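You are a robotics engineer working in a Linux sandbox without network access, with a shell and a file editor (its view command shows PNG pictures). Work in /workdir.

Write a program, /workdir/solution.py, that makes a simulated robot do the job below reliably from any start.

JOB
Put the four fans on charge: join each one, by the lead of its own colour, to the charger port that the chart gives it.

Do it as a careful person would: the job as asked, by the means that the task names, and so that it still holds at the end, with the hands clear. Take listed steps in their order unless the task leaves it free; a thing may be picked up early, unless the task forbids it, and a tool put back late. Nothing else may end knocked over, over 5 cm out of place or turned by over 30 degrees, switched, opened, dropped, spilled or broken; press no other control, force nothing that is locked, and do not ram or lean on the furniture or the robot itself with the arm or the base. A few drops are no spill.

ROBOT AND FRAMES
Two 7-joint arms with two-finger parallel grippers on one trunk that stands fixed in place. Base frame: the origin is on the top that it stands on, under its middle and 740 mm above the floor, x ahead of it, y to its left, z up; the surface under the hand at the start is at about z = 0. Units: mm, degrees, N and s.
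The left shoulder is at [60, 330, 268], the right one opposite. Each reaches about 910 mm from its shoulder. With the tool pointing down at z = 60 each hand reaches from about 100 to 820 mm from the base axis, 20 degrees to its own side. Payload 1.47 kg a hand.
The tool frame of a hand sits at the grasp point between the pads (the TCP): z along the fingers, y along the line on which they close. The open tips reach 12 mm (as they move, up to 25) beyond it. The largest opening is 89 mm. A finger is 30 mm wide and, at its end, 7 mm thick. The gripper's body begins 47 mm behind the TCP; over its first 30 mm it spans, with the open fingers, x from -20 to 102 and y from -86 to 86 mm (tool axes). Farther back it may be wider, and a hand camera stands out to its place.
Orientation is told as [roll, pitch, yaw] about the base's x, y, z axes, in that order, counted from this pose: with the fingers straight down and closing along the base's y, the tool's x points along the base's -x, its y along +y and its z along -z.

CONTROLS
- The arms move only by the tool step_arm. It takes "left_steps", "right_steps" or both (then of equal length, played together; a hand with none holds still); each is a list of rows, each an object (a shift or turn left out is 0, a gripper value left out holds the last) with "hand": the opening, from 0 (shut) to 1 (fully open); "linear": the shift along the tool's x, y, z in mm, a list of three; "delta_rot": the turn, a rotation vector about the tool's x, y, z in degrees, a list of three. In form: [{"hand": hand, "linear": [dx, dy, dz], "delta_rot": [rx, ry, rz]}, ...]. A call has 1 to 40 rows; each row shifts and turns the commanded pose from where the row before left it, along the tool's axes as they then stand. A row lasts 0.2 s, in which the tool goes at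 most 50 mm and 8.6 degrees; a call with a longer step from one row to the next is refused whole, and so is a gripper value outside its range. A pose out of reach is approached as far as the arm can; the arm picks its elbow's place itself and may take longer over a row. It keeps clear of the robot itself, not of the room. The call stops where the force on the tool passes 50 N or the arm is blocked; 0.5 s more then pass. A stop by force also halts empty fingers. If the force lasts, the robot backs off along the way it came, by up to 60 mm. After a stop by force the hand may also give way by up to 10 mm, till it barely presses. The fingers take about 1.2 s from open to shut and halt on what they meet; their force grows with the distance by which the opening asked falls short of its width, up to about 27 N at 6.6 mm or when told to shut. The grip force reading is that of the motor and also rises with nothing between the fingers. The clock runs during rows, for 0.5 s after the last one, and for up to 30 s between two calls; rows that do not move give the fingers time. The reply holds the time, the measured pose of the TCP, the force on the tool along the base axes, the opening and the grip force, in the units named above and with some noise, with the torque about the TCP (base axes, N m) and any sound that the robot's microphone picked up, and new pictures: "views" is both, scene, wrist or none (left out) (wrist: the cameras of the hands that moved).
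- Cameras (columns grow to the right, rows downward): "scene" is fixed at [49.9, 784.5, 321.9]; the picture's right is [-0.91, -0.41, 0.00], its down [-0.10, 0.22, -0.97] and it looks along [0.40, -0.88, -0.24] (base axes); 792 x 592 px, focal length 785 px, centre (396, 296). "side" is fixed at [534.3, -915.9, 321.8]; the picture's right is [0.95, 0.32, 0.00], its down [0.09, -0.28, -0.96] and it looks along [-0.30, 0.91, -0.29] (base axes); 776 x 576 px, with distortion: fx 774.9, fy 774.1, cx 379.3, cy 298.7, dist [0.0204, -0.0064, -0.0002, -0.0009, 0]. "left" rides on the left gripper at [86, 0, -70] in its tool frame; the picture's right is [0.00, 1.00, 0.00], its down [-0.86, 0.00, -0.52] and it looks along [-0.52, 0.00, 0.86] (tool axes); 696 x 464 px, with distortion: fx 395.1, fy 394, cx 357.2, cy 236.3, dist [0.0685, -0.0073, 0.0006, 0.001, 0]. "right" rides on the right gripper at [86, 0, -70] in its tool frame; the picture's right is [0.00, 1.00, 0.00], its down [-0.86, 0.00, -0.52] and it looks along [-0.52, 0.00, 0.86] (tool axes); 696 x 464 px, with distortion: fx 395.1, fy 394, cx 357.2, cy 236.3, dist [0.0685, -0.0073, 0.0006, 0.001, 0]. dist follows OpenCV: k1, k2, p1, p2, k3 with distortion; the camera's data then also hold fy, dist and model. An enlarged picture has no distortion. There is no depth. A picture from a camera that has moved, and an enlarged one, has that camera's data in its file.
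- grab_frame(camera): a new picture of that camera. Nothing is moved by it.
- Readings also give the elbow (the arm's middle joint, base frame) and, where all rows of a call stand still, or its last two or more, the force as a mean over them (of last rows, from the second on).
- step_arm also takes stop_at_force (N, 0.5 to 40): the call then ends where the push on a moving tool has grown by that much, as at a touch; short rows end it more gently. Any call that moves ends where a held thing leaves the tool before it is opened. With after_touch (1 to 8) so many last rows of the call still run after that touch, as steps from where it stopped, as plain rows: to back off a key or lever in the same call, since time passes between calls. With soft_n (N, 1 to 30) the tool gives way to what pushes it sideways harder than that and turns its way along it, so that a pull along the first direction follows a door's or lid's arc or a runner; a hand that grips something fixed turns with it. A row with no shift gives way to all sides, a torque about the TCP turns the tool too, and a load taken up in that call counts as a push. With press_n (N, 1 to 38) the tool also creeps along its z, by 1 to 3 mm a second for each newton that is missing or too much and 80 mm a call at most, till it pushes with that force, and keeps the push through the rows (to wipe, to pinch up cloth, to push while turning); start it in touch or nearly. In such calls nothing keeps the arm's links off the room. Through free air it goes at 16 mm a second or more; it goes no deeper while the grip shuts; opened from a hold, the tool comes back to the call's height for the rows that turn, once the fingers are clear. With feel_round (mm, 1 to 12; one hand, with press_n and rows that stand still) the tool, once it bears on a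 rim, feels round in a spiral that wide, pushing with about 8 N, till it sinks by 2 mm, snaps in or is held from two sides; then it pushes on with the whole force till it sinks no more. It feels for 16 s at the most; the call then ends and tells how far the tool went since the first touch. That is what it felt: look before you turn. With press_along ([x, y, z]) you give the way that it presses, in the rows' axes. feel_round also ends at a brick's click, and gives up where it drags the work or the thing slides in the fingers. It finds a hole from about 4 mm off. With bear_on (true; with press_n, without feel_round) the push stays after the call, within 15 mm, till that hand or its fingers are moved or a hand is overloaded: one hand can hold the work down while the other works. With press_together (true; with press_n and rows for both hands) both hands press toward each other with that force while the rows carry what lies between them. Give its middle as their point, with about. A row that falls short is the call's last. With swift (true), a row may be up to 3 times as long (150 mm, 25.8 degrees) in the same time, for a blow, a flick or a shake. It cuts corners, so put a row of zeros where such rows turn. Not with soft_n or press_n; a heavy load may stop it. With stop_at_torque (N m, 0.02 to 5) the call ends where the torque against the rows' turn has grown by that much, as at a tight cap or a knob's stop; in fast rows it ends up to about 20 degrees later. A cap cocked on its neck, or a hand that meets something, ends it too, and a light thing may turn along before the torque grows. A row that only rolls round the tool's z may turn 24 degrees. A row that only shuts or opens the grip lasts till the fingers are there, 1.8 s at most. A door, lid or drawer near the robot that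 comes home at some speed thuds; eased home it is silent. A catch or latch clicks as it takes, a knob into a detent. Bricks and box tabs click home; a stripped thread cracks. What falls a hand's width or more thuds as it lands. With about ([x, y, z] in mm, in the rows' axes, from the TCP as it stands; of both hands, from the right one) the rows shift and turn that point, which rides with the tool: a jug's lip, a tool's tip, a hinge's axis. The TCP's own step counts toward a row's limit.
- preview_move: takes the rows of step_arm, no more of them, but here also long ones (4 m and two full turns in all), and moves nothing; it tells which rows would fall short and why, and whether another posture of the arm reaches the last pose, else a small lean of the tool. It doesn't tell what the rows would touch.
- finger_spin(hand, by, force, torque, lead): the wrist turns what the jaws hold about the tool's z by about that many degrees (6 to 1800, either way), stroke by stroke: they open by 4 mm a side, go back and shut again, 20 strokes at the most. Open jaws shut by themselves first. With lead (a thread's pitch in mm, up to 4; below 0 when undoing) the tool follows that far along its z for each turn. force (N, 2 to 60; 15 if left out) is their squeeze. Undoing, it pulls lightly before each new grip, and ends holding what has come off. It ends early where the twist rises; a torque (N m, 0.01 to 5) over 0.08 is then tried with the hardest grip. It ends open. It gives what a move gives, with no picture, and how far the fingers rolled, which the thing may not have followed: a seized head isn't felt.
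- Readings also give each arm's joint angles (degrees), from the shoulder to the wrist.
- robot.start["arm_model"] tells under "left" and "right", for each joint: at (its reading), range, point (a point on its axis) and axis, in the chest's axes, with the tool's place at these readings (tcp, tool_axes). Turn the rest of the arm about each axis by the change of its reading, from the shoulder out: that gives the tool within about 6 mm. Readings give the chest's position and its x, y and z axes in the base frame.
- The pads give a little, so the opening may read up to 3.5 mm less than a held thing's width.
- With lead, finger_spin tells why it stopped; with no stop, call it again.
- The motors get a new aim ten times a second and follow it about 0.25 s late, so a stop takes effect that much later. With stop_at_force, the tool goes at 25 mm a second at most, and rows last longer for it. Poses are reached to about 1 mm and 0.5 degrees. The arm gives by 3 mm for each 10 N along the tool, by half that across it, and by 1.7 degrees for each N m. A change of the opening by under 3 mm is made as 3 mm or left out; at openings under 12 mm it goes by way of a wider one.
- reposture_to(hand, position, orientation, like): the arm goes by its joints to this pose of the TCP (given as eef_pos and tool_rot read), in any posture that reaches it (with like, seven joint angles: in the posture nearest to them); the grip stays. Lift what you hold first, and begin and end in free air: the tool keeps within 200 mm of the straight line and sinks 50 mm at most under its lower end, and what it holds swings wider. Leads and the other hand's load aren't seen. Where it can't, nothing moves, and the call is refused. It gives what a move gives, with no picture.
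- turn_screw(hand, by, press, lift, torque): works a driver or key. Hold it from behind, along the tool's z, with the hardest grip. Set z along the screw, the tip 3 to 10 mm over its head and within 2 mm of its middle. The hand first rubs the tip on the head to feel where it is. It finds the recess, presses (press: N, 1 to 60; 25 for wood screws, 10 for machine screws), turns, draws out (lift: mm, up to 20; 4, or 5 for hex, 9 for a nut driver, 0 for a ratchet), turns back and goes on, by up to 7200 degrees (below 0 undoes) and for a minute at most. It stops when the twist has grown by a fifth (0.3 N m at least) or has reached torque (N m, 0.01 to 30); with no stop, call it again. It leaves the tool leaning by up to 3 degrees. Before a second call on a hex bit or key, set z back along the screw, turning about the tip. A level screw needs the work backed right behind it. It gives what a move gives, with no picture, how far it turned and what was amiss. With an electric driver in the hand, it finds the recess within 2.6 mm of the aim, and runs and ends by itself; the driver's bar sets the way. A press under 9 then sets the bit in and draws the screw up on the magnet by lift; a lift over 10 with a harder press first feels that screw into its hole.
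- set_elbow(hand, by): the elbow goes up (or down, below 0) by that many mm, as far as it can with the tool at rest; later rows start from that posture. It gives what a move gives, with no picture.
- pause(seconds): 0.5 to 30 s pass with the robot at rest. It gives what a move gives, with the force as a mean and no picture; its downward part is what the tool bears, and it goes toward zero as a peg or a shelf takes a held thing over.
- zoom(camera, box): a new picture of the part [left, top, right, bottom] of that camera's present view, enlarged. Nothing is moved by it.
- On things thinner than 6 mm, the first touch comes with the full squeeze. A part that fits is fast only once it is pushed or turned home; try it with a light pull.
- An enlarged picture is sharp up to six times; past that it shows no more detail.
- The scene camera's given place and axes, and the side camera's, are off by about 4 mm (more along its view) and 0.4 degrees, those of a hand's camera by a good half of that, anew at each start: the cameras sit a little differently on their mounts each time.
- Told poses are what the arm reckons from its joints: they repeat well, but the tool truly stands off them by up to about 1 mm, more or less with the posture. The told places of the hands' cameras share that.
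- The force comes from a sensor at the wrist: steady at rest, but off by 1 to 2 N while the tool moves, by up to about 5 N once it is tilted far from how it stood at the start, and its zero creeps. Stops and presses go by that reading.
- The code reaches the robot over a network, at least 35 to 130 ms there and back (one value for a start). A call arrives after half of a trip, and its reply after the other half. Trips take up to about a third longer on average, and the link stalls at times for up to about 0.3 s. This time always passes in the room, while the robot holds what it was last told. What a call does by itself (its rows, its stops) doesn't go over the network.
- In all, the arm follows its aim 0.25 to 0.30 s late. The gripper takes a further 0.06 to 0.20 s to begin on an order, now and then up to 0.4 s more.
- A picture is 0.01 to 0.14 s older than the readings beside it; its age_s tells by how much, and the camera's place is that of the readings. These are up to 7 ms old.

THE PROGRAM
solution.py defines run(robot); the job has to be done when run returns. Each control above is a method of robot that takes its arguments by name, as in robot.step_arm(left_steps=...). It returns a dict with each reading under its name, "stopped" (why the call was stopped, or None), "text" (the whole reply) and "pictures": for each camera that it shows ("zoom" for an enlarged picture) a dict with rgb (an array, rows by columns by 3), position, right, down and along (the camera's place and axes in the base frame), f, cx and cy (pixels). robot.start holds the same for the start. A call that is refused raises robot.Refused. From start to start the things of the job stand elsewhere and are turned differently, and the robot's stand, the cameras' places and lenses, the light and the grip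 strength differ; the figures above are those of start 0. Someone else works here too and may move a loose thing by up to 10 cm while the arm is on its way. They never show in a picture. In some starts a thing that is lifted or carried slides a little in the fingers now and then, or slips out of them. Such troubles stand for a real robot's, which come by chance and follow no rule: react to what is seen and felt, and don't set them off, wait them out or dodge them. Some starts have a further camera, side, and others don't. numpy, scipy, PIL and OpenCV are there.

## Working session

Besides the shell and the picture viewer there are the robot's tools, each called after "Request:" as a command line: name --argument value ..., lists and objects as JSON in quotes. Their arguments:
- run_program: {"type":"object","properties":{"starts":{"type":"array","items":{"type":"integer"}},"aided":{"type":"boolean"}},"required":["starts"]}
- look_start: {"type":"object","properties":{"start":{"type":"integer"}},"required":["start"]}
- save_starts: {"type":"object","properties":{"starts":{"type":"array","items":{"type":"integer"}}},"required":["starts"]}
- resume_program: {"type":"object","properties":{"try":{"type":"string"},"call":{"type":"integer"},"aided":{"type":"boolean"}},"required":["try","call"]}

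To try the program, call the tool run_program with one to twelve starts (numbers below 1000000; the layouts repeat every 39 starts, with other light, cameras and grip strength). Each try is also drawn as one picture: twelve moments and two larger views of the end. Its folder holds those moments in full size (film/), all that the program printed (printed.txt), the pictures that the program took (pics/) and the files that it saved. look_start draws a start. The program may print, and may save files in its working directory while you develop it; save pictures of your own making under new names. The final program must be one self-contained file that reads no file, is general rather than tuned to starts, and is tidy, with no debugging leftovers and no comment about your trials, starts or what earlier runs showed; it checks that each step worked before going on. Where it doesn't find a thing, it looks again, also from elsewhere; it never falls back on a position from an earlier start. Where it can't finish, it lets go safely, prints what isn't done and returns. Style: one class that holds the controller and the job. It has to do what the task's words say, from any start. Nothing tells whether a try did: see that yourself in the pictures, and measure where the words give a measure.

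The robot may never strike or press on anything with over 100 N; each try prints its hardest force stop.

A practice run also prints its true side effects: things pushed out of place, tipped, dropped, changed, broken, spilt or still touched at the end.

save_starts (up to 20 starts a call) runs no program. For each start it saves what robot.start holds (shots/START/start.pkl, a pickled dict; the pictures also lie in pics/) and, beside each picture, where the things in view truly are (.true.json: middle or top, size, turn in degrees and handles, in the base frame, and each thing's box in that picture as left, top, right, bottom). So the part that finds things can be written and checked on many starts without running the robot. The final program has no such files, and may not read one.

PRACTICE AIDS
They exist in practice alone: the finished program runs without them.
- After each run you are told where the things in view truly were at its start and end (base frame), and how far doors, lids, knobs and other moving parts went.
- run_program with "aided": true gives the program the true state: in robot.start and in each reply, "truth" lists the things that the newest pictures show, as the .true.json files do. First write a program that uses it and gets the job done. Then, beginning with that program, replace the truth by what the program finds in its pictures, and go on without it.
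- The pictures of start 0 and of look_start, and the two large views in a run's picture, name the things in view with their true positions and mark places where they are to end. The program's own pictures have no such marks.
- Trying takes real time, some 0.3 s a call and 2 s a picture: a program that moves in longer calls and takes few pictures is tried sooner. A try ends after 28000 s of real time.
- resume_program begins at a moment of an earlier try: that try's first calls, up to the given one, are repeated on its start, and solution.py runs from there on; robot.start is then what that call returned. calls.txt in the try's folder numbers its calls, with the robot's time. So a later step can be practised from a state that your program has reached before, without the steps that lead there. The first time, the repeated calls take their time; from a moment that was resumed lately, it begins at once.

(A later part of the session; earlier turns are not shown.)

```bash
cd /workdir; cat src/a_head.py src/b_see.py
```

```text
"""Puts four hand fans on charge, each by the lead of its colour, at the port that the chart names.

The hand cameras find the fans, the charger, the chart and the plugs. A plug is pinched by its
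sides with the hand aslant, turned nose down, measured in the fingers against its socket and
pushed home until it snaps. Lengths are in mm, forces in N; angles are in radians unless named
otherwise.
"""
from contextlib import suppress
from itertools import compress, islice
from types import SimpleNamespace as Record

import cv2
import numpy as np
from scipy.ndimage import gaussian_filter1d
from scipy.optimize import least_squares
from scipy.sparse.csgraph import dijkstra
from scipy.spatial import ConvexHull, cKDTree
from scipy.spatial.transform import Rotation

HANDS = ("left", "right")
SIDE = {"left": 1, "right": -1}
UP = np.array([0.0, 0.0, 1.0])
FINGERS_DOWN = np.diag([-1.0, 1.0, -1.0])

# For each colour: its range of hue (degrees), its least saturation, and the weights of red, green
# and blue that make it stand out from the bench and from grey things.
COLOURS = {"pink": Record(hue=(310, 365), saturation=0.17, weights=(1.0, -1.0, 0.0)),
           "teal": Record(hue=(176, 192), saturation=0.33, weights=(-1.0, 0.0, 1.0)),
           "yellow": Record(hue=(34, 68), saturation=0.33, weights=(0.5, 0.5, -1.0)),
           "blue": Record(hue=(207, 235), saturation=0.28, weights=(0.0, -1.0, 1.0))}

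# A plug's frame lies in the middle of its body's front face: x towards the nose, and z upwards as
# it lay on the bench, flat or on its side. "slot" is the breadth and length of its socket.
PLUGS = {"large": Record(width=17.0, nose=9.0, slot=(5.6, 13.3)),
         "small": Record(width=13.0, nose=6.5, slot=(5.0, 10.9))}
BODY_LENGTH, BODY_THICKNESS, BODY_ROUNDING, BOOT_LENGTH, CORD_THICKNESS = 28.0, 9.0, 2.0, 10.0, 3.5
PORT_COUNT, PORT_PITCH, CHARGER_TOP = 6, 36.0, 30.0
CHARGER_HALF, PORT_OFFSET = (36.0, 120.0), 10.0
FAN_TOP, FAN_HEAD_OFFSET, FAN_HEAD_RADIUS, HANDLE_LENGTH, HANDLE_HALF_WIDTH = 42.2, 56.0, 46.0, 65.0, 17.5
# The chart leans back; its rows are counted up from its foot, their icons left of its middle.
CHART_LEAN, CHART_HALF_WIDTH, CHART_LENGTH = np.radians(31.0), 211.0, 310.0
CHART_ROWS, ICON_OFFSET, DIGIT_HEIGHT = (51.5, 110.5, 170.0, 229.0), 166.0, 34.0
DIGITS = {1: "...### ###### ###### ..#### ..#### ..#### ..#### ..#### ..#### ..####",
          2: ".####. ###### ##..## ##..## ...### ..###. ..##.. .##... ###### ######",
          3: ".####. ###### ##..## ....## ..###. ..#### ....## ##..## ###### .####.",
          4: "..###. ..###. .####. .####. .#.##. ##.##. ###### ###### ...##. ...##.",
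          5: "###### ###### ##.... #####. ###### ....## ....## ##..## ###### .####.",
          6: ".####. ###### ##..## ##.... #####. ###### ##..## ##..## ###### .####."}

FULL_OPENING = 88.8
FINGER_HALF_WIDTH, FINGER_TIP = 15.0, 25.0
# The edges of the open finger at +y that its hand's camera sees against the background.
FINGER_EDGES = np.array([[(-14.1, 44.64, -10), (-14.1, 44.64, 8)], [(-11, 44.64, 11.02), (12, 44.64, 11.02)],
                         [(15, 47.5, 11.31), (15, 51.5, 11.31)], [(15, 52.57, 10), (15, 52.57, -1)],
                         [(12, 55.67, -8), (12, 55.67, -22)]])
# How far the fingers slant down to a lying plug, and how high the hand hovers over its work.
SEATING_TILTS, CARRYING_TILTS = np.radians([27.0, 32.0, 38.0, 45.0]), np.radians([60.0, 90.0, 35.0, 20.0])
PICK_HOVER, SOCKET_HOVER = 70.0, 110.0
# How far behind a plug's front face the fingers stay, and how far back they may bear at the most.
FRONT_LEFT_FREE, REARMOST_GRIP = 3.5, 23.0
# How far a plug may be taken from the socket of its other end, with its lead still slack.
SLACK_REACH = 330.0
# The robot refuses to take a hand nearer than this to the axis of an arm's column.
COLUMN_KEEP_OUT = 84.0
# Where a slot is felt for: aside, and along the direction that the camera measures worst.
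PROBES = np.array([(0, 0), (0, 1.2), (0, -1.2), (0, 2.4), (0, -2.4), (1.1, 0.6), (-1.1, -0.6),
                   (1.1, -0.6), (-1.1, 0.6), (0, 3.6), (0, -3.6)])
PROBING_FORCE, SEATING_FORCE = 7.0, 21.0
MOST_ATTEMPTS, MOST_SWEEPS = 12, 3
# The cost of a plan up to which it counts as easy.
EASY_COST = 2.2
EASY_POSTURE = np.radians([60.0, 0.0, -40.0, 125.0, 0.0, 80.0])
NO_POSTURES = np.empty((0, 7)), np.empty(0)


# ---------------------------------------------------------------------------------------------
# Geometry

def unit(vector):
    vector = np.asarray(vector, float)
    return vector / np.linalg.norm(vector, axis=-1, keepdims=True)


def level(angle):
    """The level unit vector at this angle from the base's x."""
    return np.array([np.cos(angle), np.sin(angle), 0.0])


def frame(x, z):
    """The axes (as columns) with this x and with z as near as can be to the given one."""
    x = unit(x)
    y = unit(np.cross(z, x))
    return np.stack([x, y, np.cross(x, y)], 1)


def upright(heading):
    return frame(level(heading), UP)


def heading_of(vector):
    return np.arctan2(vector[1], vector[0])


def turn(vector):
    return Rotation.from_rotvec(vector).as_matrix()


def turn_between(first, second):
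    """The rotation vector, in the first frame's axes, that takes it to the second."""
    return Rotation.from_matrix(first.T @ second).as_rotvec()


def compose(outer, inner):
    """The pose inner, given in the frame of the pose outer, in the frame that outer is given in."""
    return changed(inner, place=outer.place + outer.axes @ inner.place, axes=outer.axes @ inner.axes)


def inverted(pose):
    return Record(place=-pose.place @ pose.axes, axes=pose.axes.T)


def changed(record, **fields):
    return Record(**{**vars(record), **fields})


def prism(middle, half, axes=None, rounding=0.0):
    """An obstacle: a box whose outline in x and y is grown by the rounding."""
    return np.concatenate([middle, half, [rounding], (np.eye(3) if axes is None else axes).ravel()])


def distance_to(prisms, points):
    """The signed distance from each point to the nearest prism."""
    nearest = np.full(points.shape[:-1], np.inf)
    for solid in prisms:
        gap = np.abs((points - solid[:3]) @ solid[7:].reshape(3, 3)) - solid[3:6]
        flat = (np.hypot(np.maximum(gap[..., 0], 0), np.maximum(gap[..., 1], 0))
                + np.minimum(np.maximum(gap[..., 0], gap[..., 1]), 0) - solid[6])
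        nearest = np.minimum(nearest, np.hypot(np.maximum(flat, 0), np.maximum(gap[..., 2], 0))
                             + np.minimum(np.maximum(flat, gap[..., 2]), 0))
    return nearest


# ---------------------------------------------------------------------------------------------
# The arm

def arm_chain(model, chest, chest_axes):
    """The joints of one arm in the base frame."""
    axes = unit(np.array(model["axis"]) @ chest_axes)
    cross = np.array([np.cross(np.eye(3), axis) for axis in axes])
    tool = np.array(model["tool_axes"]) @ chest_axes
    low, high = np.radians(model["range"]).T
    return Record(zero=np.radians(model["at"]), low=low, high=high, axes=axes, cross=cross,
                  points=np.array(model["point"]) @ chest_axes + chest,
                  tcp=np.array(model["tcp"]) @ chest_axes + chest, tool=frame(tool[0], tool[2]))


def forward(chain, joints):
    """The TCP, the tool's axes, the joints' places and their axes, for any number of postures."""
    change = joints - chain.zero
    spin = np.broadcast_to(np.eye(3), joints.shape[:-1] + (3, 3))
    shift = np.zeros(joints.shape[:-1] + (3,))
    points, axes = [], []
    for i, cross in enumerate(chain.cross):
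        points.append(spin @ chain.points[i] + shift)
        axes.append(spin @ chain.axes[i])
        angle = change[..., i, None, None]
        spin = spin @ (np.eye(3) + np.sin(angle) * cross + (1 - np.cos(angle)) * (cross @ cross))
        shift = points[-1] - spin @ chain.points[i]
    return spin @ chain.tcp + shift, spin @ chain.tool, np.stack(points, -2), np.stack(axes, -2)


def inverse(chain, joints, position, tool=None, rounds=25):
    """Moves each posture to the pose (to the position alone without tool); tells which arrived.

    The last joint is left free to pass its range.
    """
    for remaining in range(rounds, -1, -1):
        tcp, now, points, axes = forward(chain, joints)
        error = (position - tcp) / 300
        jacobian = np.cross(axes, tcp[:, None] - points) / 300
        if tool is not None:
            twist = Rotation.from_matrix(tool @ now.swapaxes(1, 2)).as_rotvec()
            error, jacobian = np.hstack([error, twist]), np.concatenate([jacobian, axes], 2)
        arrived = np.linalg.norm(error, axis=1) < 1e-3
        if arrived.all() or not remaining:
            return joints, arrived
        damped = jacobian.swapaxes(1, 2) @ jacobian + 1e-3 * np.eye(error.shape[1])
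        step = (jacobian @ np.linalg.solve(damped, error[..., None]))[..., 0]
        joints = joints + step * np.minimum(1, 0.5 / (np.abs(step).max(1, keepdims=True) + 1e-9))
        joints[:, :6] = np.clip(joints[:, :6], chain.low[:6], chain.high[:6])


def joint_margin(chain, joints):
    return np.minimum(joints - chain.low, chain.high - joints).min(-1)


def hand_spheres(opening):
    """Spheres (x, y, z, radius in the tool's frame) that cover the hand, with a margin."""
    half = opening / 2
    paired = [(x, half + 3.5, z, 3.5) for x in (-11.5, 0, 11.5) for z in (21.5, 8, -6)]
    paired += [(0, half + 7, 11, 7), (0, half + 8, -4, 9), (0, half + 17, -22, 14),
               (0, half / 2 + 35, -40, 14), (6, 24, -62, 30), (4, 22, -95, 35), (1, 14, -130, 41),
               (-43, 9, -89, 19), (-43, 9, -109, 19)]
    single = [(93, 0, -81, 22), (72, 0, -97, 11), (52, 0, -110, 11),
              (0, 0, -170, 48), (0, 0, -210, 52), (0, 0, -250, 56)]
    return np.array(paired + [(x, -y, z, r) for x, y, z, r in paired] + single, float)


def arm_spheres(points):
    """The middles and radii of spheres that cover the forearm and the elbow."""
    elbow, wrist = points[..., 3, None, :], points[..., 5, None, :]
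    share = np.array([0.0, 0.25, 0.5, 0.75, 1.0])[:, None]
    return wrist + share * (elbow - wrist), np.array([72.0, 68.0, 62.0, 75.0, 100.0])


def robot_solids(chains):
    """The robot's fixed parts: the mast between the arms and their columns."""
    lean = np.radians(15.0)
    pole = np.array([-np.sin(lean), 0, np.cos(lean)])
    solids = [prism([0, 0, 21], [0, 0, 21], rounding=56), prism([0, 0, 65], [0, 0, 25], rounding=48),
              prism([-18, 0, 99], [96, 30, 12]),
              prism(np.array([-3, 0, 110]) + 400 * pole, [0, 0, 400], frame(np.cross([0, 1, 0], pole), pole), 24)]
    for chain in chains:
        x, y, z = chain.points[0]
        solids += [prism([x, y, 6], [0, 0, 6], rounding=64), prism([x - 65, y, 35], [30, 25, 25]),
                   prism([x, y, z / 2], [0, 0, z / 2], rounding=48),
                   prism([x, y, z - 5], [0, 0, 55], rounding=62)]
    return solids


# ---------------------------------------------------------------------------------------------
# Pictures

def as_view(picture):
    """A picture with its camera, as the robot tells it."""
    axes = frame(picture["right"], picture["along"])
    return Record(rgb=picture["rgb"].astype(np.float32) / 255, axes=axes,
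                  place=np.array(picture["position"], float),
                  focal=np.array([picture["f"], picture.get("fy", picture["f"])]),
                  centre=np.array([picture["cx"], picture["cy"]]),
                  dist=np.array(picture.get("dist", np.zeros(5)), float))


def project(view, points):
    local = (points - view.place) @ view.axes
    depth = np.maximum(local[..., 2], 1.0)
    x, y = np.clip(local[..., 0] / depth, -1.8, 1.8), np.clip(local[..., 1] / depth, -1.8, 1.8)
    k1, k2, p1, p2, k3 = view.dist
    square = x * x + y * y
    gain = 1 + square * (k1 + square * (k2 + square * k3))
    bent = np.stack([x * gain + 2 * p1 * x * y + p2 * (square + 2 * x * x),
                     y * gain + p1 * (square + 2 * y * y) + 2 * p2 * x * y], -1)
    return bent * view.focal + view.centre


def in_picture(view, pixels, border=0.0):
    size = np.array(view.rgb.shape[1::-1]) - 1
    return ((pixels >= border) & (pixels <= size - border)).all(-1)


def pixel_size(view, point):
    """How many mm a pixel covers at the point."""
    return max((point - view.place) @ view.axes[:, 2], 1.0) / view.focal[0]


def sample(image, pixels):
    """The image's values at a grid of pixels; zero outside."""
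    pixels = pixels.astype(np.float32)
    return cv2.remap(image, pixels[..., 0], pixels[..., 1], cv2.INTER_LINEAR)


def grid(half, step):
    """The x of a grid's columns and the y of its rows, each as a grid."""
    return np.meshgrid(*(np.arange(-round(h / step), round(h / step) + 1) * step for h in half))


def rectify(view, middle, axes, half, step):
    """The view laid flat on a plane, and its points: columns run along the axes' x, rows along y."""
    xs, ys = grid(half, step)
    points = middle + xs[..., None] * axes[:, 0] + ys[..., None] * axes[:, 1]
    blur = max(0.5 * step / pixel_size(view, middle), 0.6)
    return sample(cv2.GaussianBlur(view.rgb, (0, 0), blur), project(view, points)), points


def at_height(view, point, height):
    """Where the line of sight through the point has this height."""
    return view.place + (point - view.place) * (height - view.place[2]) / (point[..., 2:] - view.place[2])


def white_balance(images):
    """The gains that make the bright, nearly grey parts of the images grey."""
    pixels = np.concatenate([image.reshape(-1, 3) for image in images])
    top = pixels.max(1)
    grey = pixels[(top > 0.4) & (top < 0.97) & (pixels.min(1) > 0.8 * top)]
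    return np.median(grey[:, 1:2] / grey, axis=0) if len(grey) > 500 else np.ones(3, np.float32)


def tint(rgb, colour):
    """How far each pixel leans to the colour; it is linear, so blurred edges keep their place."""
    return rgb @ np.float32(COLOURS[colour].weights)


def colour_mask(rgb, colour):
    hue, saturation, value = cv2.split(cv2.cvtColor(rgb, cv2.COLOR_RGB2HSV))
    low, high = COLOURS[colour].hue
    return ((hue - low) % 360 < high - low) & (saturation > COLOURS[colour].saturation) & (value > 0.15)


def white_mask(rgb):
    top = rgb.max(-1)
    grey = (rgb.min(-1) > 0.8 * top) & (top > 0.25)
    return grey & (top > 0.6 * np.percentile(top[grey], 90)) if grey.any() else grey


def disc(radius):
    size = 2 * int(round(radius)) + 1
    return cv2.getStructuringElement(cv2.MORPH_ELLIPSE, (size, size))


def match_shape(mask, points, covers, reach, margin, headings):
    """The best place and heading of a flat shape on a rectified mask, and a score of at most 1.

    covers(x, y) tells the shape's footprint, which lies within the reach; around it, a band as
    wide as the margin has to be bare.
    """
    step = np.linalg.norm(points[0, 1] - points[0, 0])
    xs, ys = grid((reach + margin,) * 2, step)
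    best = Record(score=-np.inf)
    for heading in headings:
        cos, sin = np.cos(heading), np.sin(heading)
        inside = covers(xs * cos + ys * sin, ys * cos - xs * sin)
        band = cv2.dilate(inside.astype(np.uint8), disc(margin / step)).astype(bool) & ~inside
        weights = (inside / inside.sum() - band / band.sum()).astype(np.float32)
        scores = cv2.filter2D(mask.astype(np.float32), -1, weights, borderType=cv2.BORDER_CONSTANT)
        at = np.unravel_index(scores.argmax(), scores.shape)
        if scores[at] > best.score:
            best = Record(score=float(scores[at]), place=points[at], heading=heading)
    return best


def edge_offsets(signal, pixels, normals, reach):
    """How far along its normal from each pixel the signal falls most steeply, and how steeply."""
    steps = np.arange(-np.ceil(reach) - 2, np.ceil(reach) + 2.1, 0.5)
    profiles = sample(signal, pixels[:, None] + steps[:, None] * normals[:, None])
    fall = -gaussian_filter1d(profiles, 2.0, axis=1, order=1, mode="nearest")
    at = fall[:, 4:-4].argmax(1) + 4
    before, peak, after = (fall[np.arange(len(at)), at + i] for i in (-1, 0, 1))
    bend = np.minimum(before - 2 * peak + after, -1e-9)
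    return steps[at] + 0.5 * np.clip(0.5 * (before - after) / bend, -0.5, 0.5), peak


def fit_outline(view, signal, outline, place, axes, spread, reaches):
    """Moves a rigid model until its outline lies where the signal falls, and tells its new pose.

    outline(eye) gives points of the outline as seen from the eye, each with a second point just
    beside it that has the model to its right; all in the model's frame. spread is how far the
    model may be off (three shifts, three turns) and the reaches (mm) narrow the search in turn.
    "support" is the share of the outline that has found an edge.
    """
    def pixels_of(local, change):
        return project(view, place + (change[:3] + local @ turn(change[3:]).T) @ axes.T)

    signal = cv2.GaussianBlur(signal, (0, 0), 0.7)
    spread, change = np.array(spread, float), np.zeros(6)
    for reach in reaches:
        local, beside = outline(((view.place - place) @ axes - change[:3]) @ turn(change[3:]))
        size = pixel_size(view, place + local.mean(0) @ axes.T)
        pixels = pixels_of(local, change)
        normals = unit(pixels_of(beside, change) - pixels) @ [[0, -1], [1, 0]]
        offsets, strength = edge_offsets(signal, pixels, normals, max(reach / size, 1.5))
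        seen = in_picture(view, pixels, 3) & (strength > max(0.2 * np.percentile(strength, 75), 0.002))
        targets, slack = pixels + offsets[:, None] * normals, max(reach / size / 4, 0.4)

        def errors(scaled):
            misses = ((pixels_of(local, scaled * spread) - targets) * normals).sum(1) / slack
            return np.concatenate([seen * np.sign(misses) * np.sqrt(np.log1p(misses ** 2)), scaled])

        solved = least_squares(errors, change / spread, method="lm")
        change = solved.x * spread
    support = (seen & (np.abs(solved.fun[:-6]) < 1.2)).mean()
    return Record(place=place + axes @ change[:3], axes=axes @ turn(change[3:]), support=support)


def along_segments(starts, ends, spacing):
    """Points along the segments, and for each a point a little farther on."""
    points, beside = [], []
    for start, end in zip(starts, ends):
        count = max(int(np.linalg.norm(end - start) / spacing), 1)
        points.append(start + (np.arange(count)[:, None] + 0.5) / count * (end - start))
        beside.append(points[-1] + 0.2 * unit(end - start))
    return np.vstack(points), np.vstack(beside)
```

```bash
cd /workdir; cat src/b2_things.py
```

```text
# ---------------------------------------------------------------------------------------------
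# Finding the things

def fitted_lens(lens):
    """The hand's camera where it truly sits, told by the open fingers in its picture; or None."""
    edges = (np.concatenate([FINGER_EDGES, FINGER_EDGES[:, ::-1] * [1, -1, 1]]) - lens.place) @ lens.axes
    outline = along_segments(edges[:, 0], edges[:, 1], 1.0)
    fit = fit_outline(lens, -np.minimum(lens.rgb.max(-1), 0.5), lambda eye: outline, lens.place, lens.axes,
                      [2, 2, 4, 0.0015, 0.0015, 0.002], [7, 3, 1, 0.5])
    back = lens.axes @ fit.axes.T
    if fit.support < 0.75:
        return None
    return changed(lens, place=lens.place + back @ (lens.place - fit.place), axes=back @ lens.axes)


def slot_shade(rgb, socket):
    """What a slot lacks: colour on a fan, light on the charger."""
    return rgb.mean(-1) if socket.kind == "large" else np.maximum(tint(rgb, socket.colour), 0)


def fit_slot(view, slot):
    """The slot's exact pose from its outline, of which a lead may hide a part."""
    corners = np.array([(1, 1, 0), (1, -1, 0), (-1, -1, 0), (-1, 1, 0)]) * np.append(PLUGS[slot.kind].slot, 0) / 2
    outline = along_segments(corners, np.roll(corners, -1, 0), 0.4)
    fit = fit_outline(view, -slot_shade(view.rgb, slot), lambda eye: outline, slot.place, slot.axes,
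                      [1.5, 1.5, 1e-3, 1e-4, 1e-4, 0.02], [1.8, 1.0, 0.6])
    return changed(slot, **vars(fit))


def find_slot(view, socket, reach):
    """The socket's slot within the reach of where it is expected, or None."""
    half = np.array(PLUGS[socket.kind].slot) / 2
    step = float(np.clip(pixel_size(view, socket.place) / 2, 0.15, 0.3))
    flat, points = rectify(view, socket.place, socket.axes, half + reach + 3, step)
    shade = slot_shade(flat, socket)
    shade = shade / max(np.percentile(shade, 60), 0.03)

    def mean_over(size, shift=(0, 0)):
        blurred = cv2.blur(shade, tuple(2 * int(length / 2 / step) + 1 for length in size))
        return np.roll(blurred, (int(round(shift[1] / step)), int(round(shift[0] / step))), (0, 1))

    sides = [mean_over((1.5, 2 * half[1] - 2), (sign * (half[0] + 1.3), 0)) for sign in (1, -1)]
    sides += [mean_over((2 * half[0] - 1, 1.5), (0, sign * (half[1] + 1.3))) for sign in (1, -1)]
    contrast = np.sort(sides, 0)[:3].mean(0) - mean_over(2 * half)
    contrast[np.linalg.norm(points - socket.place, axis=-1) > reach] = 0
    fits = []
    while contrast.max() > 0.08 and len(fits) < 4 and not any(fit.support > 0.85 for fit in fits):
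        place = points[np.unravel_index(contrast.argmax(), contrast.shape)]
        fits.append(fit_slot(view, changed(socket, place=place)))
        fits[-1].contrast = contrast.max()  # DEBUG
        contrast[np.linalg.norm(points - place, axis=-1) < 3] = 0
    return max((fit for fit in fits if fit.support > 0.5), key=lambda fit: fit.support, default=None)


def lead_lies_on(view, socket):
    """Whether a lead's colour shows where the plug's body has to come down."""
    half = np.array([BODY_THICKNESS, PLUGS[socket.kind].width]) / 2 - 0.5
    flat, _ = rectify(view, socket.place + UP * CORD_THICKNESS / 2, socket.axes, half, 0.25)
    colours = [colour for colour in COLOURS if socket.kind == "large" or colour != socket.colour]
    return np.any([colour_mask(flat, colour) for colour in colours], 0).mean() > 0.03


def meeting_point(sights, expected):
    """The point nearest to the lines of sight to a slot, at about the height where it is expected."""
    weights = [(np.eye(3) - np.outer(sight.ray, sight.ray)) * sight.support ** 4 for sight in sights]
    weights.append(0.04 * np.outer(UP, UP))
    places = [sight.place for sight in sights] + [expected]
    return np.linalg.solve(sum(weights), sum(weight @ place for weight, place in zip(weights, places)))


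def fan_covers(x, y):
    """A fan's footprint about its socket."""
    return (((x > -HANDLE_LENGTH) & (x < FAN_HEAD_OFFSET) & (np.abs(y) < HANDLE_HALF_WIDTH))
            | (np.hypot(x - FAN_HEAD_OFFSET, y) < FAN_HEAD_RADIUS))


def seen_middle(view, height):
    """The point of this height in the middle of the view."""
    return at_height(view, view.place + view.axes[:, 2], height)


def find_fan(view, colour):
    """The socket of the fan of this colour, or None."""
    flat, points = rectify(view, seen_middle(view, FAN_TOP), np.eye(3), (360, 360), 3.0)
    reach = FAN_HEAD_OFFSET + FAN_HEAD_RADIUS
    rough = match_shape(colour_mask(flat, colour), points, fan_covers, reach, 15, np.radians(np.arange(0, 360, 10)))
    flat, points = rectify(view, rough.place, np.eye(3), (135, 135), 1.2)
    fan = match_shape(colour_mask(flat, colour), points, fan_covers, reach, 8,
                      rough.heading + np.radians(np.arange(-7, 8)))
    if fan.score < 0.7:
        return None
    socket = Record(kind="small", colour=colour, place=fan.place, axes=upright(fan.heading))
    slot = find_slot(view, socket, 11)
    return slot if slot and slot.support > 0.7 else socket


def find_ports(view):
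    """The charger's sockets in the order of their numbers, or None.

    They are numbered from left to right as seen from the wider side of the row.
    """
    def covers(x, y):
        return (np.abs(x) < CHARGER_HALF[0]) & (np.abs(y) < CHARGER_HALF[1])

    flat, points = rectify(view, seen_middle(view, CHARGER_TOP), np.eye(3), (360, 360), 3.0)
    box = match_shape(white_mask(flat), points, covers, np.hypot(*CHARGER_HALF), 18, np.radians(np.arange(0, 180, 4)))
    along = ((PORT_COUNT - 1) / 2 - np.arange(PORT_COUNT)) * PORT_PITCH
    for heading in (box.heading, box.heading + np.pi):
        axes = upright(heading)
        slots = [find_slot(view, Record(kind="large", place=box.place + axes @ [PORT_OFFSET, y, 0], axes=axes), 11)
                 for y in along]
        places = np.array([slot.place if slot else box.place for slot in slots])
        good = np.array([slot is not None for slot in slots])
        while good.sum() >= PORT_COUNT - 2:
            slope, middle = np.polyfit(along[good], places[good], 1)
            row = middle + along[:, None] * slope
            misses = np.linalg.norm(places - row, axis=1) * good
            if misses.max() < 1.0 and abs(np.linalg.norm(slope) - 1) < 0.03:
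                axes = upright(heading_of(slope) - np.pi / 2)
                return [Record(kind="large", place=place, axes=axes) for place in row]
            good[misses.argmax()] = False
    return None


def chart_axes(heading):
    """The axes of a chart that leans back towards the heading: x to the right, y down its face."""
    up = level(heading) * np.sin(CHART_LEAN) + UP * np.cos(CHART_LEAN)
    right = np.cross(level(heading), UP)
    return np.stack([right, -up, np.cross(up, right)], 1)


def read_digit(ink):
    """The digit that the mask is most like, and how well they agree."""
    def blurred(mask):
        return cv2.GaussianBlur(cv2.resize(np.float32(mask), (18, 30), interpolation=cv2.INTER_AREA), (0, 0), 1.2).ravel()

    likeness = {digit: np.corrcoef(blurred(ink), blurred([[c == "#" for c in row] for row in rows.split()]))[0, 1]
                for digit, rows in DIGITS.items()}
    digit = max(likeness, key=likeness.get)
    return digit, likeness[digit]


def last_glyph(view, middle, axes):
    """The mask of the last large glyph in a row of the chart and its height over the row's middle."""
    step = 0.6
    grey = rectify(view, middle + axes[:, 0] * 125, axes, (78, 26), step)[0].mean(-1)
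    ink = grey < (np.percentile(grey, 8) + np.percentile(grey, 80)) / 2
    _, labels, stats, _ = cv2.connectedComponentsWithStats(ink.astype(np.uint8))
    glyphs = [(left, top, wide, tall, label) for label, (left, top, wide, tall, _) in enumerate(stats)
              if label and abs(tall * step - DIGIT_HEIGHT) < 5 and wide * step > 7 and 0 < top < len(ink) - tall]
    if len(glyphs) < 2 or max(glyphs)[2] * step > 0.8 * DIGIT_HEIGHT or max(glyphs)[0] * step < 95:
        return None
    left, top, wide, tall, label = max(glyphs)
    return labels[top:top + tall, left:left + wide] == label, (len(ink) / 2 - top - tall / 2) * step


def read_chart(view, foot, heading):
    """The chart near this foot and heading: its true ones and each colour's port; or None."""
    def icon_covers(x, y):
        return (np.hypot(x, y) < 20) | ((x > 0) & (x < 63) & (np.abs(y) < 8))

    axes = chart_axes(heading)
    for _ in range(3):
        flat, points = rectify(view, foot - axes[:, 1] * CHART_LENGTH / 2, axes, (380, 260), 1.5)
        icons = {colour: match_shape(colour_mask(flat, colour), points, icon_covers, 65, 6, [0]) for colour in COLOURS}
        rows = dict(zip(sorted(icons, key=lambda colour: icons[colour].place[2]), CHART_ROWS))
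        feet = np.array([at_height(view, icons[colour].place, row * np.cos(CHART_LEAN)) + axes[:, 1] * row
                         for colour, row in rows.items()])
        corner = np.median(feet, 0)
        foot = corner + axes[:, 0] * ICON_OFFSET
    if min(icon.score for icon in icons.values()) < 0.5 or np.abs(feet - corner).max() > 25:
        return None
    middle = corner - axes[:, 1] * np.mean(CHART_ROWS)
    readings = []
    for heading in heading + np.radians(np.arange(-24, 25, 1.5)):
        axes = chart_axes(heading)
        foot = middle + axes @ [ICON_OFFSET, np.mean(CHART_ROWS), 0]
        glyphs = [last_glyph(view, foot - axes[:, 1] * row, axes) for row in rows.values()]
        if None not in glyphs:
            ports, likeness = zip(*(read_digit(ink) for ink, _ in glyphs))
            if min(likeness) > 0.6 and len(set(ports)) == len(ports):
                readings.append(Record(foot=foot, heading=heading, ports=dict(zip(rows, ports)),
                                       misfit=np.abs([rise for _, rise in glyphs]).sum()))
    return min(readings, key=lambda reading: reading.misfit, default=None)


def lying_plug(colour, kind, flat, middle, heading):
    """A plug that lies on the bench with the middle of its body over this point."""
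    across, height = (PLUGS[kind].width, BODY_THICKNESS)[::1 if flat else -1]
    return Record(colour=colour, kind=kind, flat=flat, across=across, height=height, along=0.0, plug=None,
                  place=np.append(middle[:2], height / 2) + level(heading) * BODY_LENGTH / 2, axes=upright(heading))


def body_middle(plug):
    return plug.place - plug.axes[:, 0] * BODY_LENGTH / 2


def fit_plug(view, guess, spread, reaches):
    """The plug's pose from the outline of its body, less the part behind its boot."""
    half = np.array([BODY_LENGTH, guess.across, guess.height]) / 2 - BODY_ROUNDING
    middle = np.array([-BODY_LENGTH / 2, 0, 0])
    corners = middle + half * (2 * np.array(list(np.ndindex(2, 2, 2))) - 1)
    around = np.array([(0, np.cos(a), np.sin(a)) for a in np.radians(np.arange(0, 360, 15))])

    def outline(eye):
        rims = np.vstack([corner + BODY_ROUNDING * around @ frame(corner - eye, [1, 0.01, 0.02]).T for corner in corners])
        sight = frame(middle - eye, [1, 0.01, 0.02])
        flat = (rims - eye) @ sight
        hull = rims[ConvexHull(flat[:, 1:] / flat[:, :1]).vertices]
        points, beside = along_segments(hull, np.roll(hull, -1, 0), 0.8)
        clear = (points[:, 0] > BODY_ROUNDING - BODY_LENGTH) | (np.abs(points @ sight[:, 1]) > 4.3)
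        return points[clear], beside[clear]

    fit = fit_outline(view, tint(view.rgb, guess.colour), outline, guess.place, guess.axes, spread, reaches)
    return changed(guess, **vars(fit))


def fit_lying(view, guess):
    """The pose of a plug that lies on the bench, from a guess that is a few mm off at most."""
    return fit_plug(view, guess, [3, 3, 0.1, 0.005, 0.005, 0.1], [3.5, 1.8, 1.0])


def fit_askew(view, guess):
    """A plug that its lead has rolled or propped up, in the pose that the fingers will roll it to."""
    fit = max((fit_plug(view, changed(guess, axes=guess.axes @ turn([roll, 0, 0])), [3, 3, 2, 0.3, 0.1, 0.1], [3.5, 1.8, 1.0])
               for roll in (0.0, -0.6, 0.6)), key=lambda fit: fit.support)
    middle, axes = body_middle(fit), frame(fit.axes[:, 0], UP)
    flat = guess.flat == (abs(fit.axes[2, 2]) > abs(fit.axes[2, 1]))
    plug = lying_plug(guess.colour, guess.kind, flat, at_height(view, middle, guess.height / 2), heading_of(axes[:, 0]))
    if abs(axes[2, 0]) > 0.06 or middle[2] > plug.height / 2 + 2:
        plug = changed(plug, place=fit.place - UP * 0.4, axes=axes)
    return changed(plug, support=fit.support)


def plug_covers(x, y):
    """The footprint of a plug of middling width with its boot, about the middle of its body."""
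    behind = -BODY_LENGTH / 2 - x
    return (((np.abs(x) < BODY_LENGTH / 2) & (np.abs(y) < 7.0))
            | ((behind >= 0) & (behind < BOOT_LENGTH + 6) & (np.abs(y) < 3.3 - behind / 10)))


def lead_mask(flat, colour):
    """Where a lead is in a view rectified to mm; glare leaves only the rim of a plug coloured."""
    mask = colour_mask(flat, colour).astype(np.uint8)
    washed_out = cv2.morphologyEx(mask, cv2.MORPH_CLOSE, disc(10)) & (flat.min(-1) > 0.55)
    return cv2.morphologyEx(mask | washed_out, cv2.MORPH_CLOSE, disc(1))


def plug_shapes(view, colour, middle, half):
    """The places and headings of the patches of this colour that are shaped like a plug."""
    flat, points = rectify(view, np.append(middle[:2], BODY_THICKNESS * 0.75), np.eye(3), half, 1.0)
    mask = lead_mask(flat, colour)
    thick = cv2.morphologyEx(mask, cv2.MORPH_OPEN, disc(3))
    _, labels, stats, centres = cv2.connectedComponentsWithStats(thick)
    for label, (column, row) in enumerate(centres.astype(int)):
        if not label or stats[label, cv2.CC_STAT_AREA] > 1500:
            continue
        near = np.s_[max(row - 60, 0):row + 61, max(column - 60, 0):column + 61]
        left = labels[near] == label
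        while left.sum() > 90:
            own = mask[near] & cv2.dilate(left.astype(np.uint8), disc(18))
            shape = match_shape(own, points[near], plug_covers, 30, 4, np.radians(np.arange(0, 360, 8)))
            x, y, _ = np.moveaxis((points[near] - shape.place) @ upright(shape.heading), -1, 0)
            body = (np.abs(x + 4) < 22) & (np.abs(y) < 11)
            if shape.score < 0.35 or not (left & body).any():
                break
            yield shape
            left &= ~body
            mask[near][body] = 0


def find_plugs(view, colour, kinds, middle, half):
    """The plugs of this colour and these kinds on the bench, within the half sizes of the middle.

    On their sides the kinds look alike, and the first of them is assumed.
    """
    found = []
    for shape in plug_shapes(view, colour, middle, half):
        size = pixel_size(view, shape.place)
        guesses = [(kind, True) for kind in kinds] + [(kinds[0], False)]
        fits = [fit_lying(view, lying_plug(colour, kind, flat, shape.place, shape.heading)) for kind, flat in guesses]
        best = max(fits, key=lambda fit: fit.support + 0.1 * fit.flat)
        best.all = np.array([f.support for f in fits])  # DEBUG
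        ends = project(view, best.place - np.outer([0, BODY_LENGTH], best.axes[:, 0]))
        if best.support > 0.55 and in_picture(view, ends, 6 / size).all():
            found.append(best)
    return found


def coloured_points(view, colours):
    """Points of the bench that are hidden from the camera by things of these colours."""
    flat, points = rectify(view, seen_middle(view, CORD_THICKNESS), np.eye(3), (380, 400), 1.5)
    mask = np.any([colour_mask(flat, colour) for colour in colours], 0)
    return points[cv2.medianBlur(mask.astype(np.uint8), 3) > 0]


def lead_points(views, colour, middle, fan):
    """Points in space that have the lead's colour in all the views, the fan of that colour aside."""
    def off_the_fan(view, points):
        x, y, _ = np.moveaxis((at_height(view, points, FAN_TOP - 12) - fan.place) @ fan.axes, -1, 0)
        return ~np.any([fan_covers(x + dx, y + dy) for dx in (-14, 0, 14) for dy in (-14, 0, 14)], 0)

    masks = []
    for view in views:
        flat, points = rectify(view, np.append(middle[:2], 0), np.eye(3), (330, 330), 1.0)
        masks.append(np.float32(lead_mask(flat, colour) & off_the_fan(view, points)))
    lines = at_height(views[0], points[masks[0] > 0], np.arange(0.0, 130, 1.5)[:, None, None])
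    if not lines.size:
        return np.empty((0, 3))
    agreement = np.ones(lines.shape[:2])
    for view, mask in zip(views[1:], masks[1:]):
        agreement *= sample(cv2.GaussianBlur(mask, (0, 0), 1.5), (at_height(view, lines, 0) - points[0, 0])[..., :2])
    best = agreement.argmax(0)
    return lines[best, np.arange(len(best))][agreement.max(0) > 0.2]


def cord_pieces(points, end):
    """Level pieces of a lead, as things to pinch, each with its distance from the end along the lead."""
    _, kept = np.unique(np.floor(points / 2.5), axis=0, return_index=True)
    points = points[kept]
    tree = cKDTree(points)
    along = dijkstra(tree.sparse_distance_matrix(tree, 11.0).tocsr(), indices=tree.query(end)[1])
    along = np.minimum(along, 100 + 2 * np.linalg.norm(points - end, axis=1))
    pieces = []
    for index in np.argsort(along):
        near = np.array(tree.query_ball_point(points[index], 15.0))
        middle = points[near].mean(0)
        if len(near) < 10 or any(np.linalg.norm(middle - body_middle(piece)) < 14 for piece in pieces):
            continue
        _, spread, (way, _, _) = np.linalg.svd(points[near] - middle, full_matrices=False)
        if spread[0] > 1.5 * spread[1] and abs(way[2]) < 0.5:
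            heading = heading_of(way * -np.sign((points[near] - middle) @ way @ (along[near] - along[index]) + 1e-9))
            pieces.append(Record(place=middle + level(heading) * BODY_LENGTH / 2, axes=upright(heading),
                                 flat=True, across=CORD_THICKNESS, height=CORD_THICKNESS, along=along[index], plug=None))
    return pieces
```

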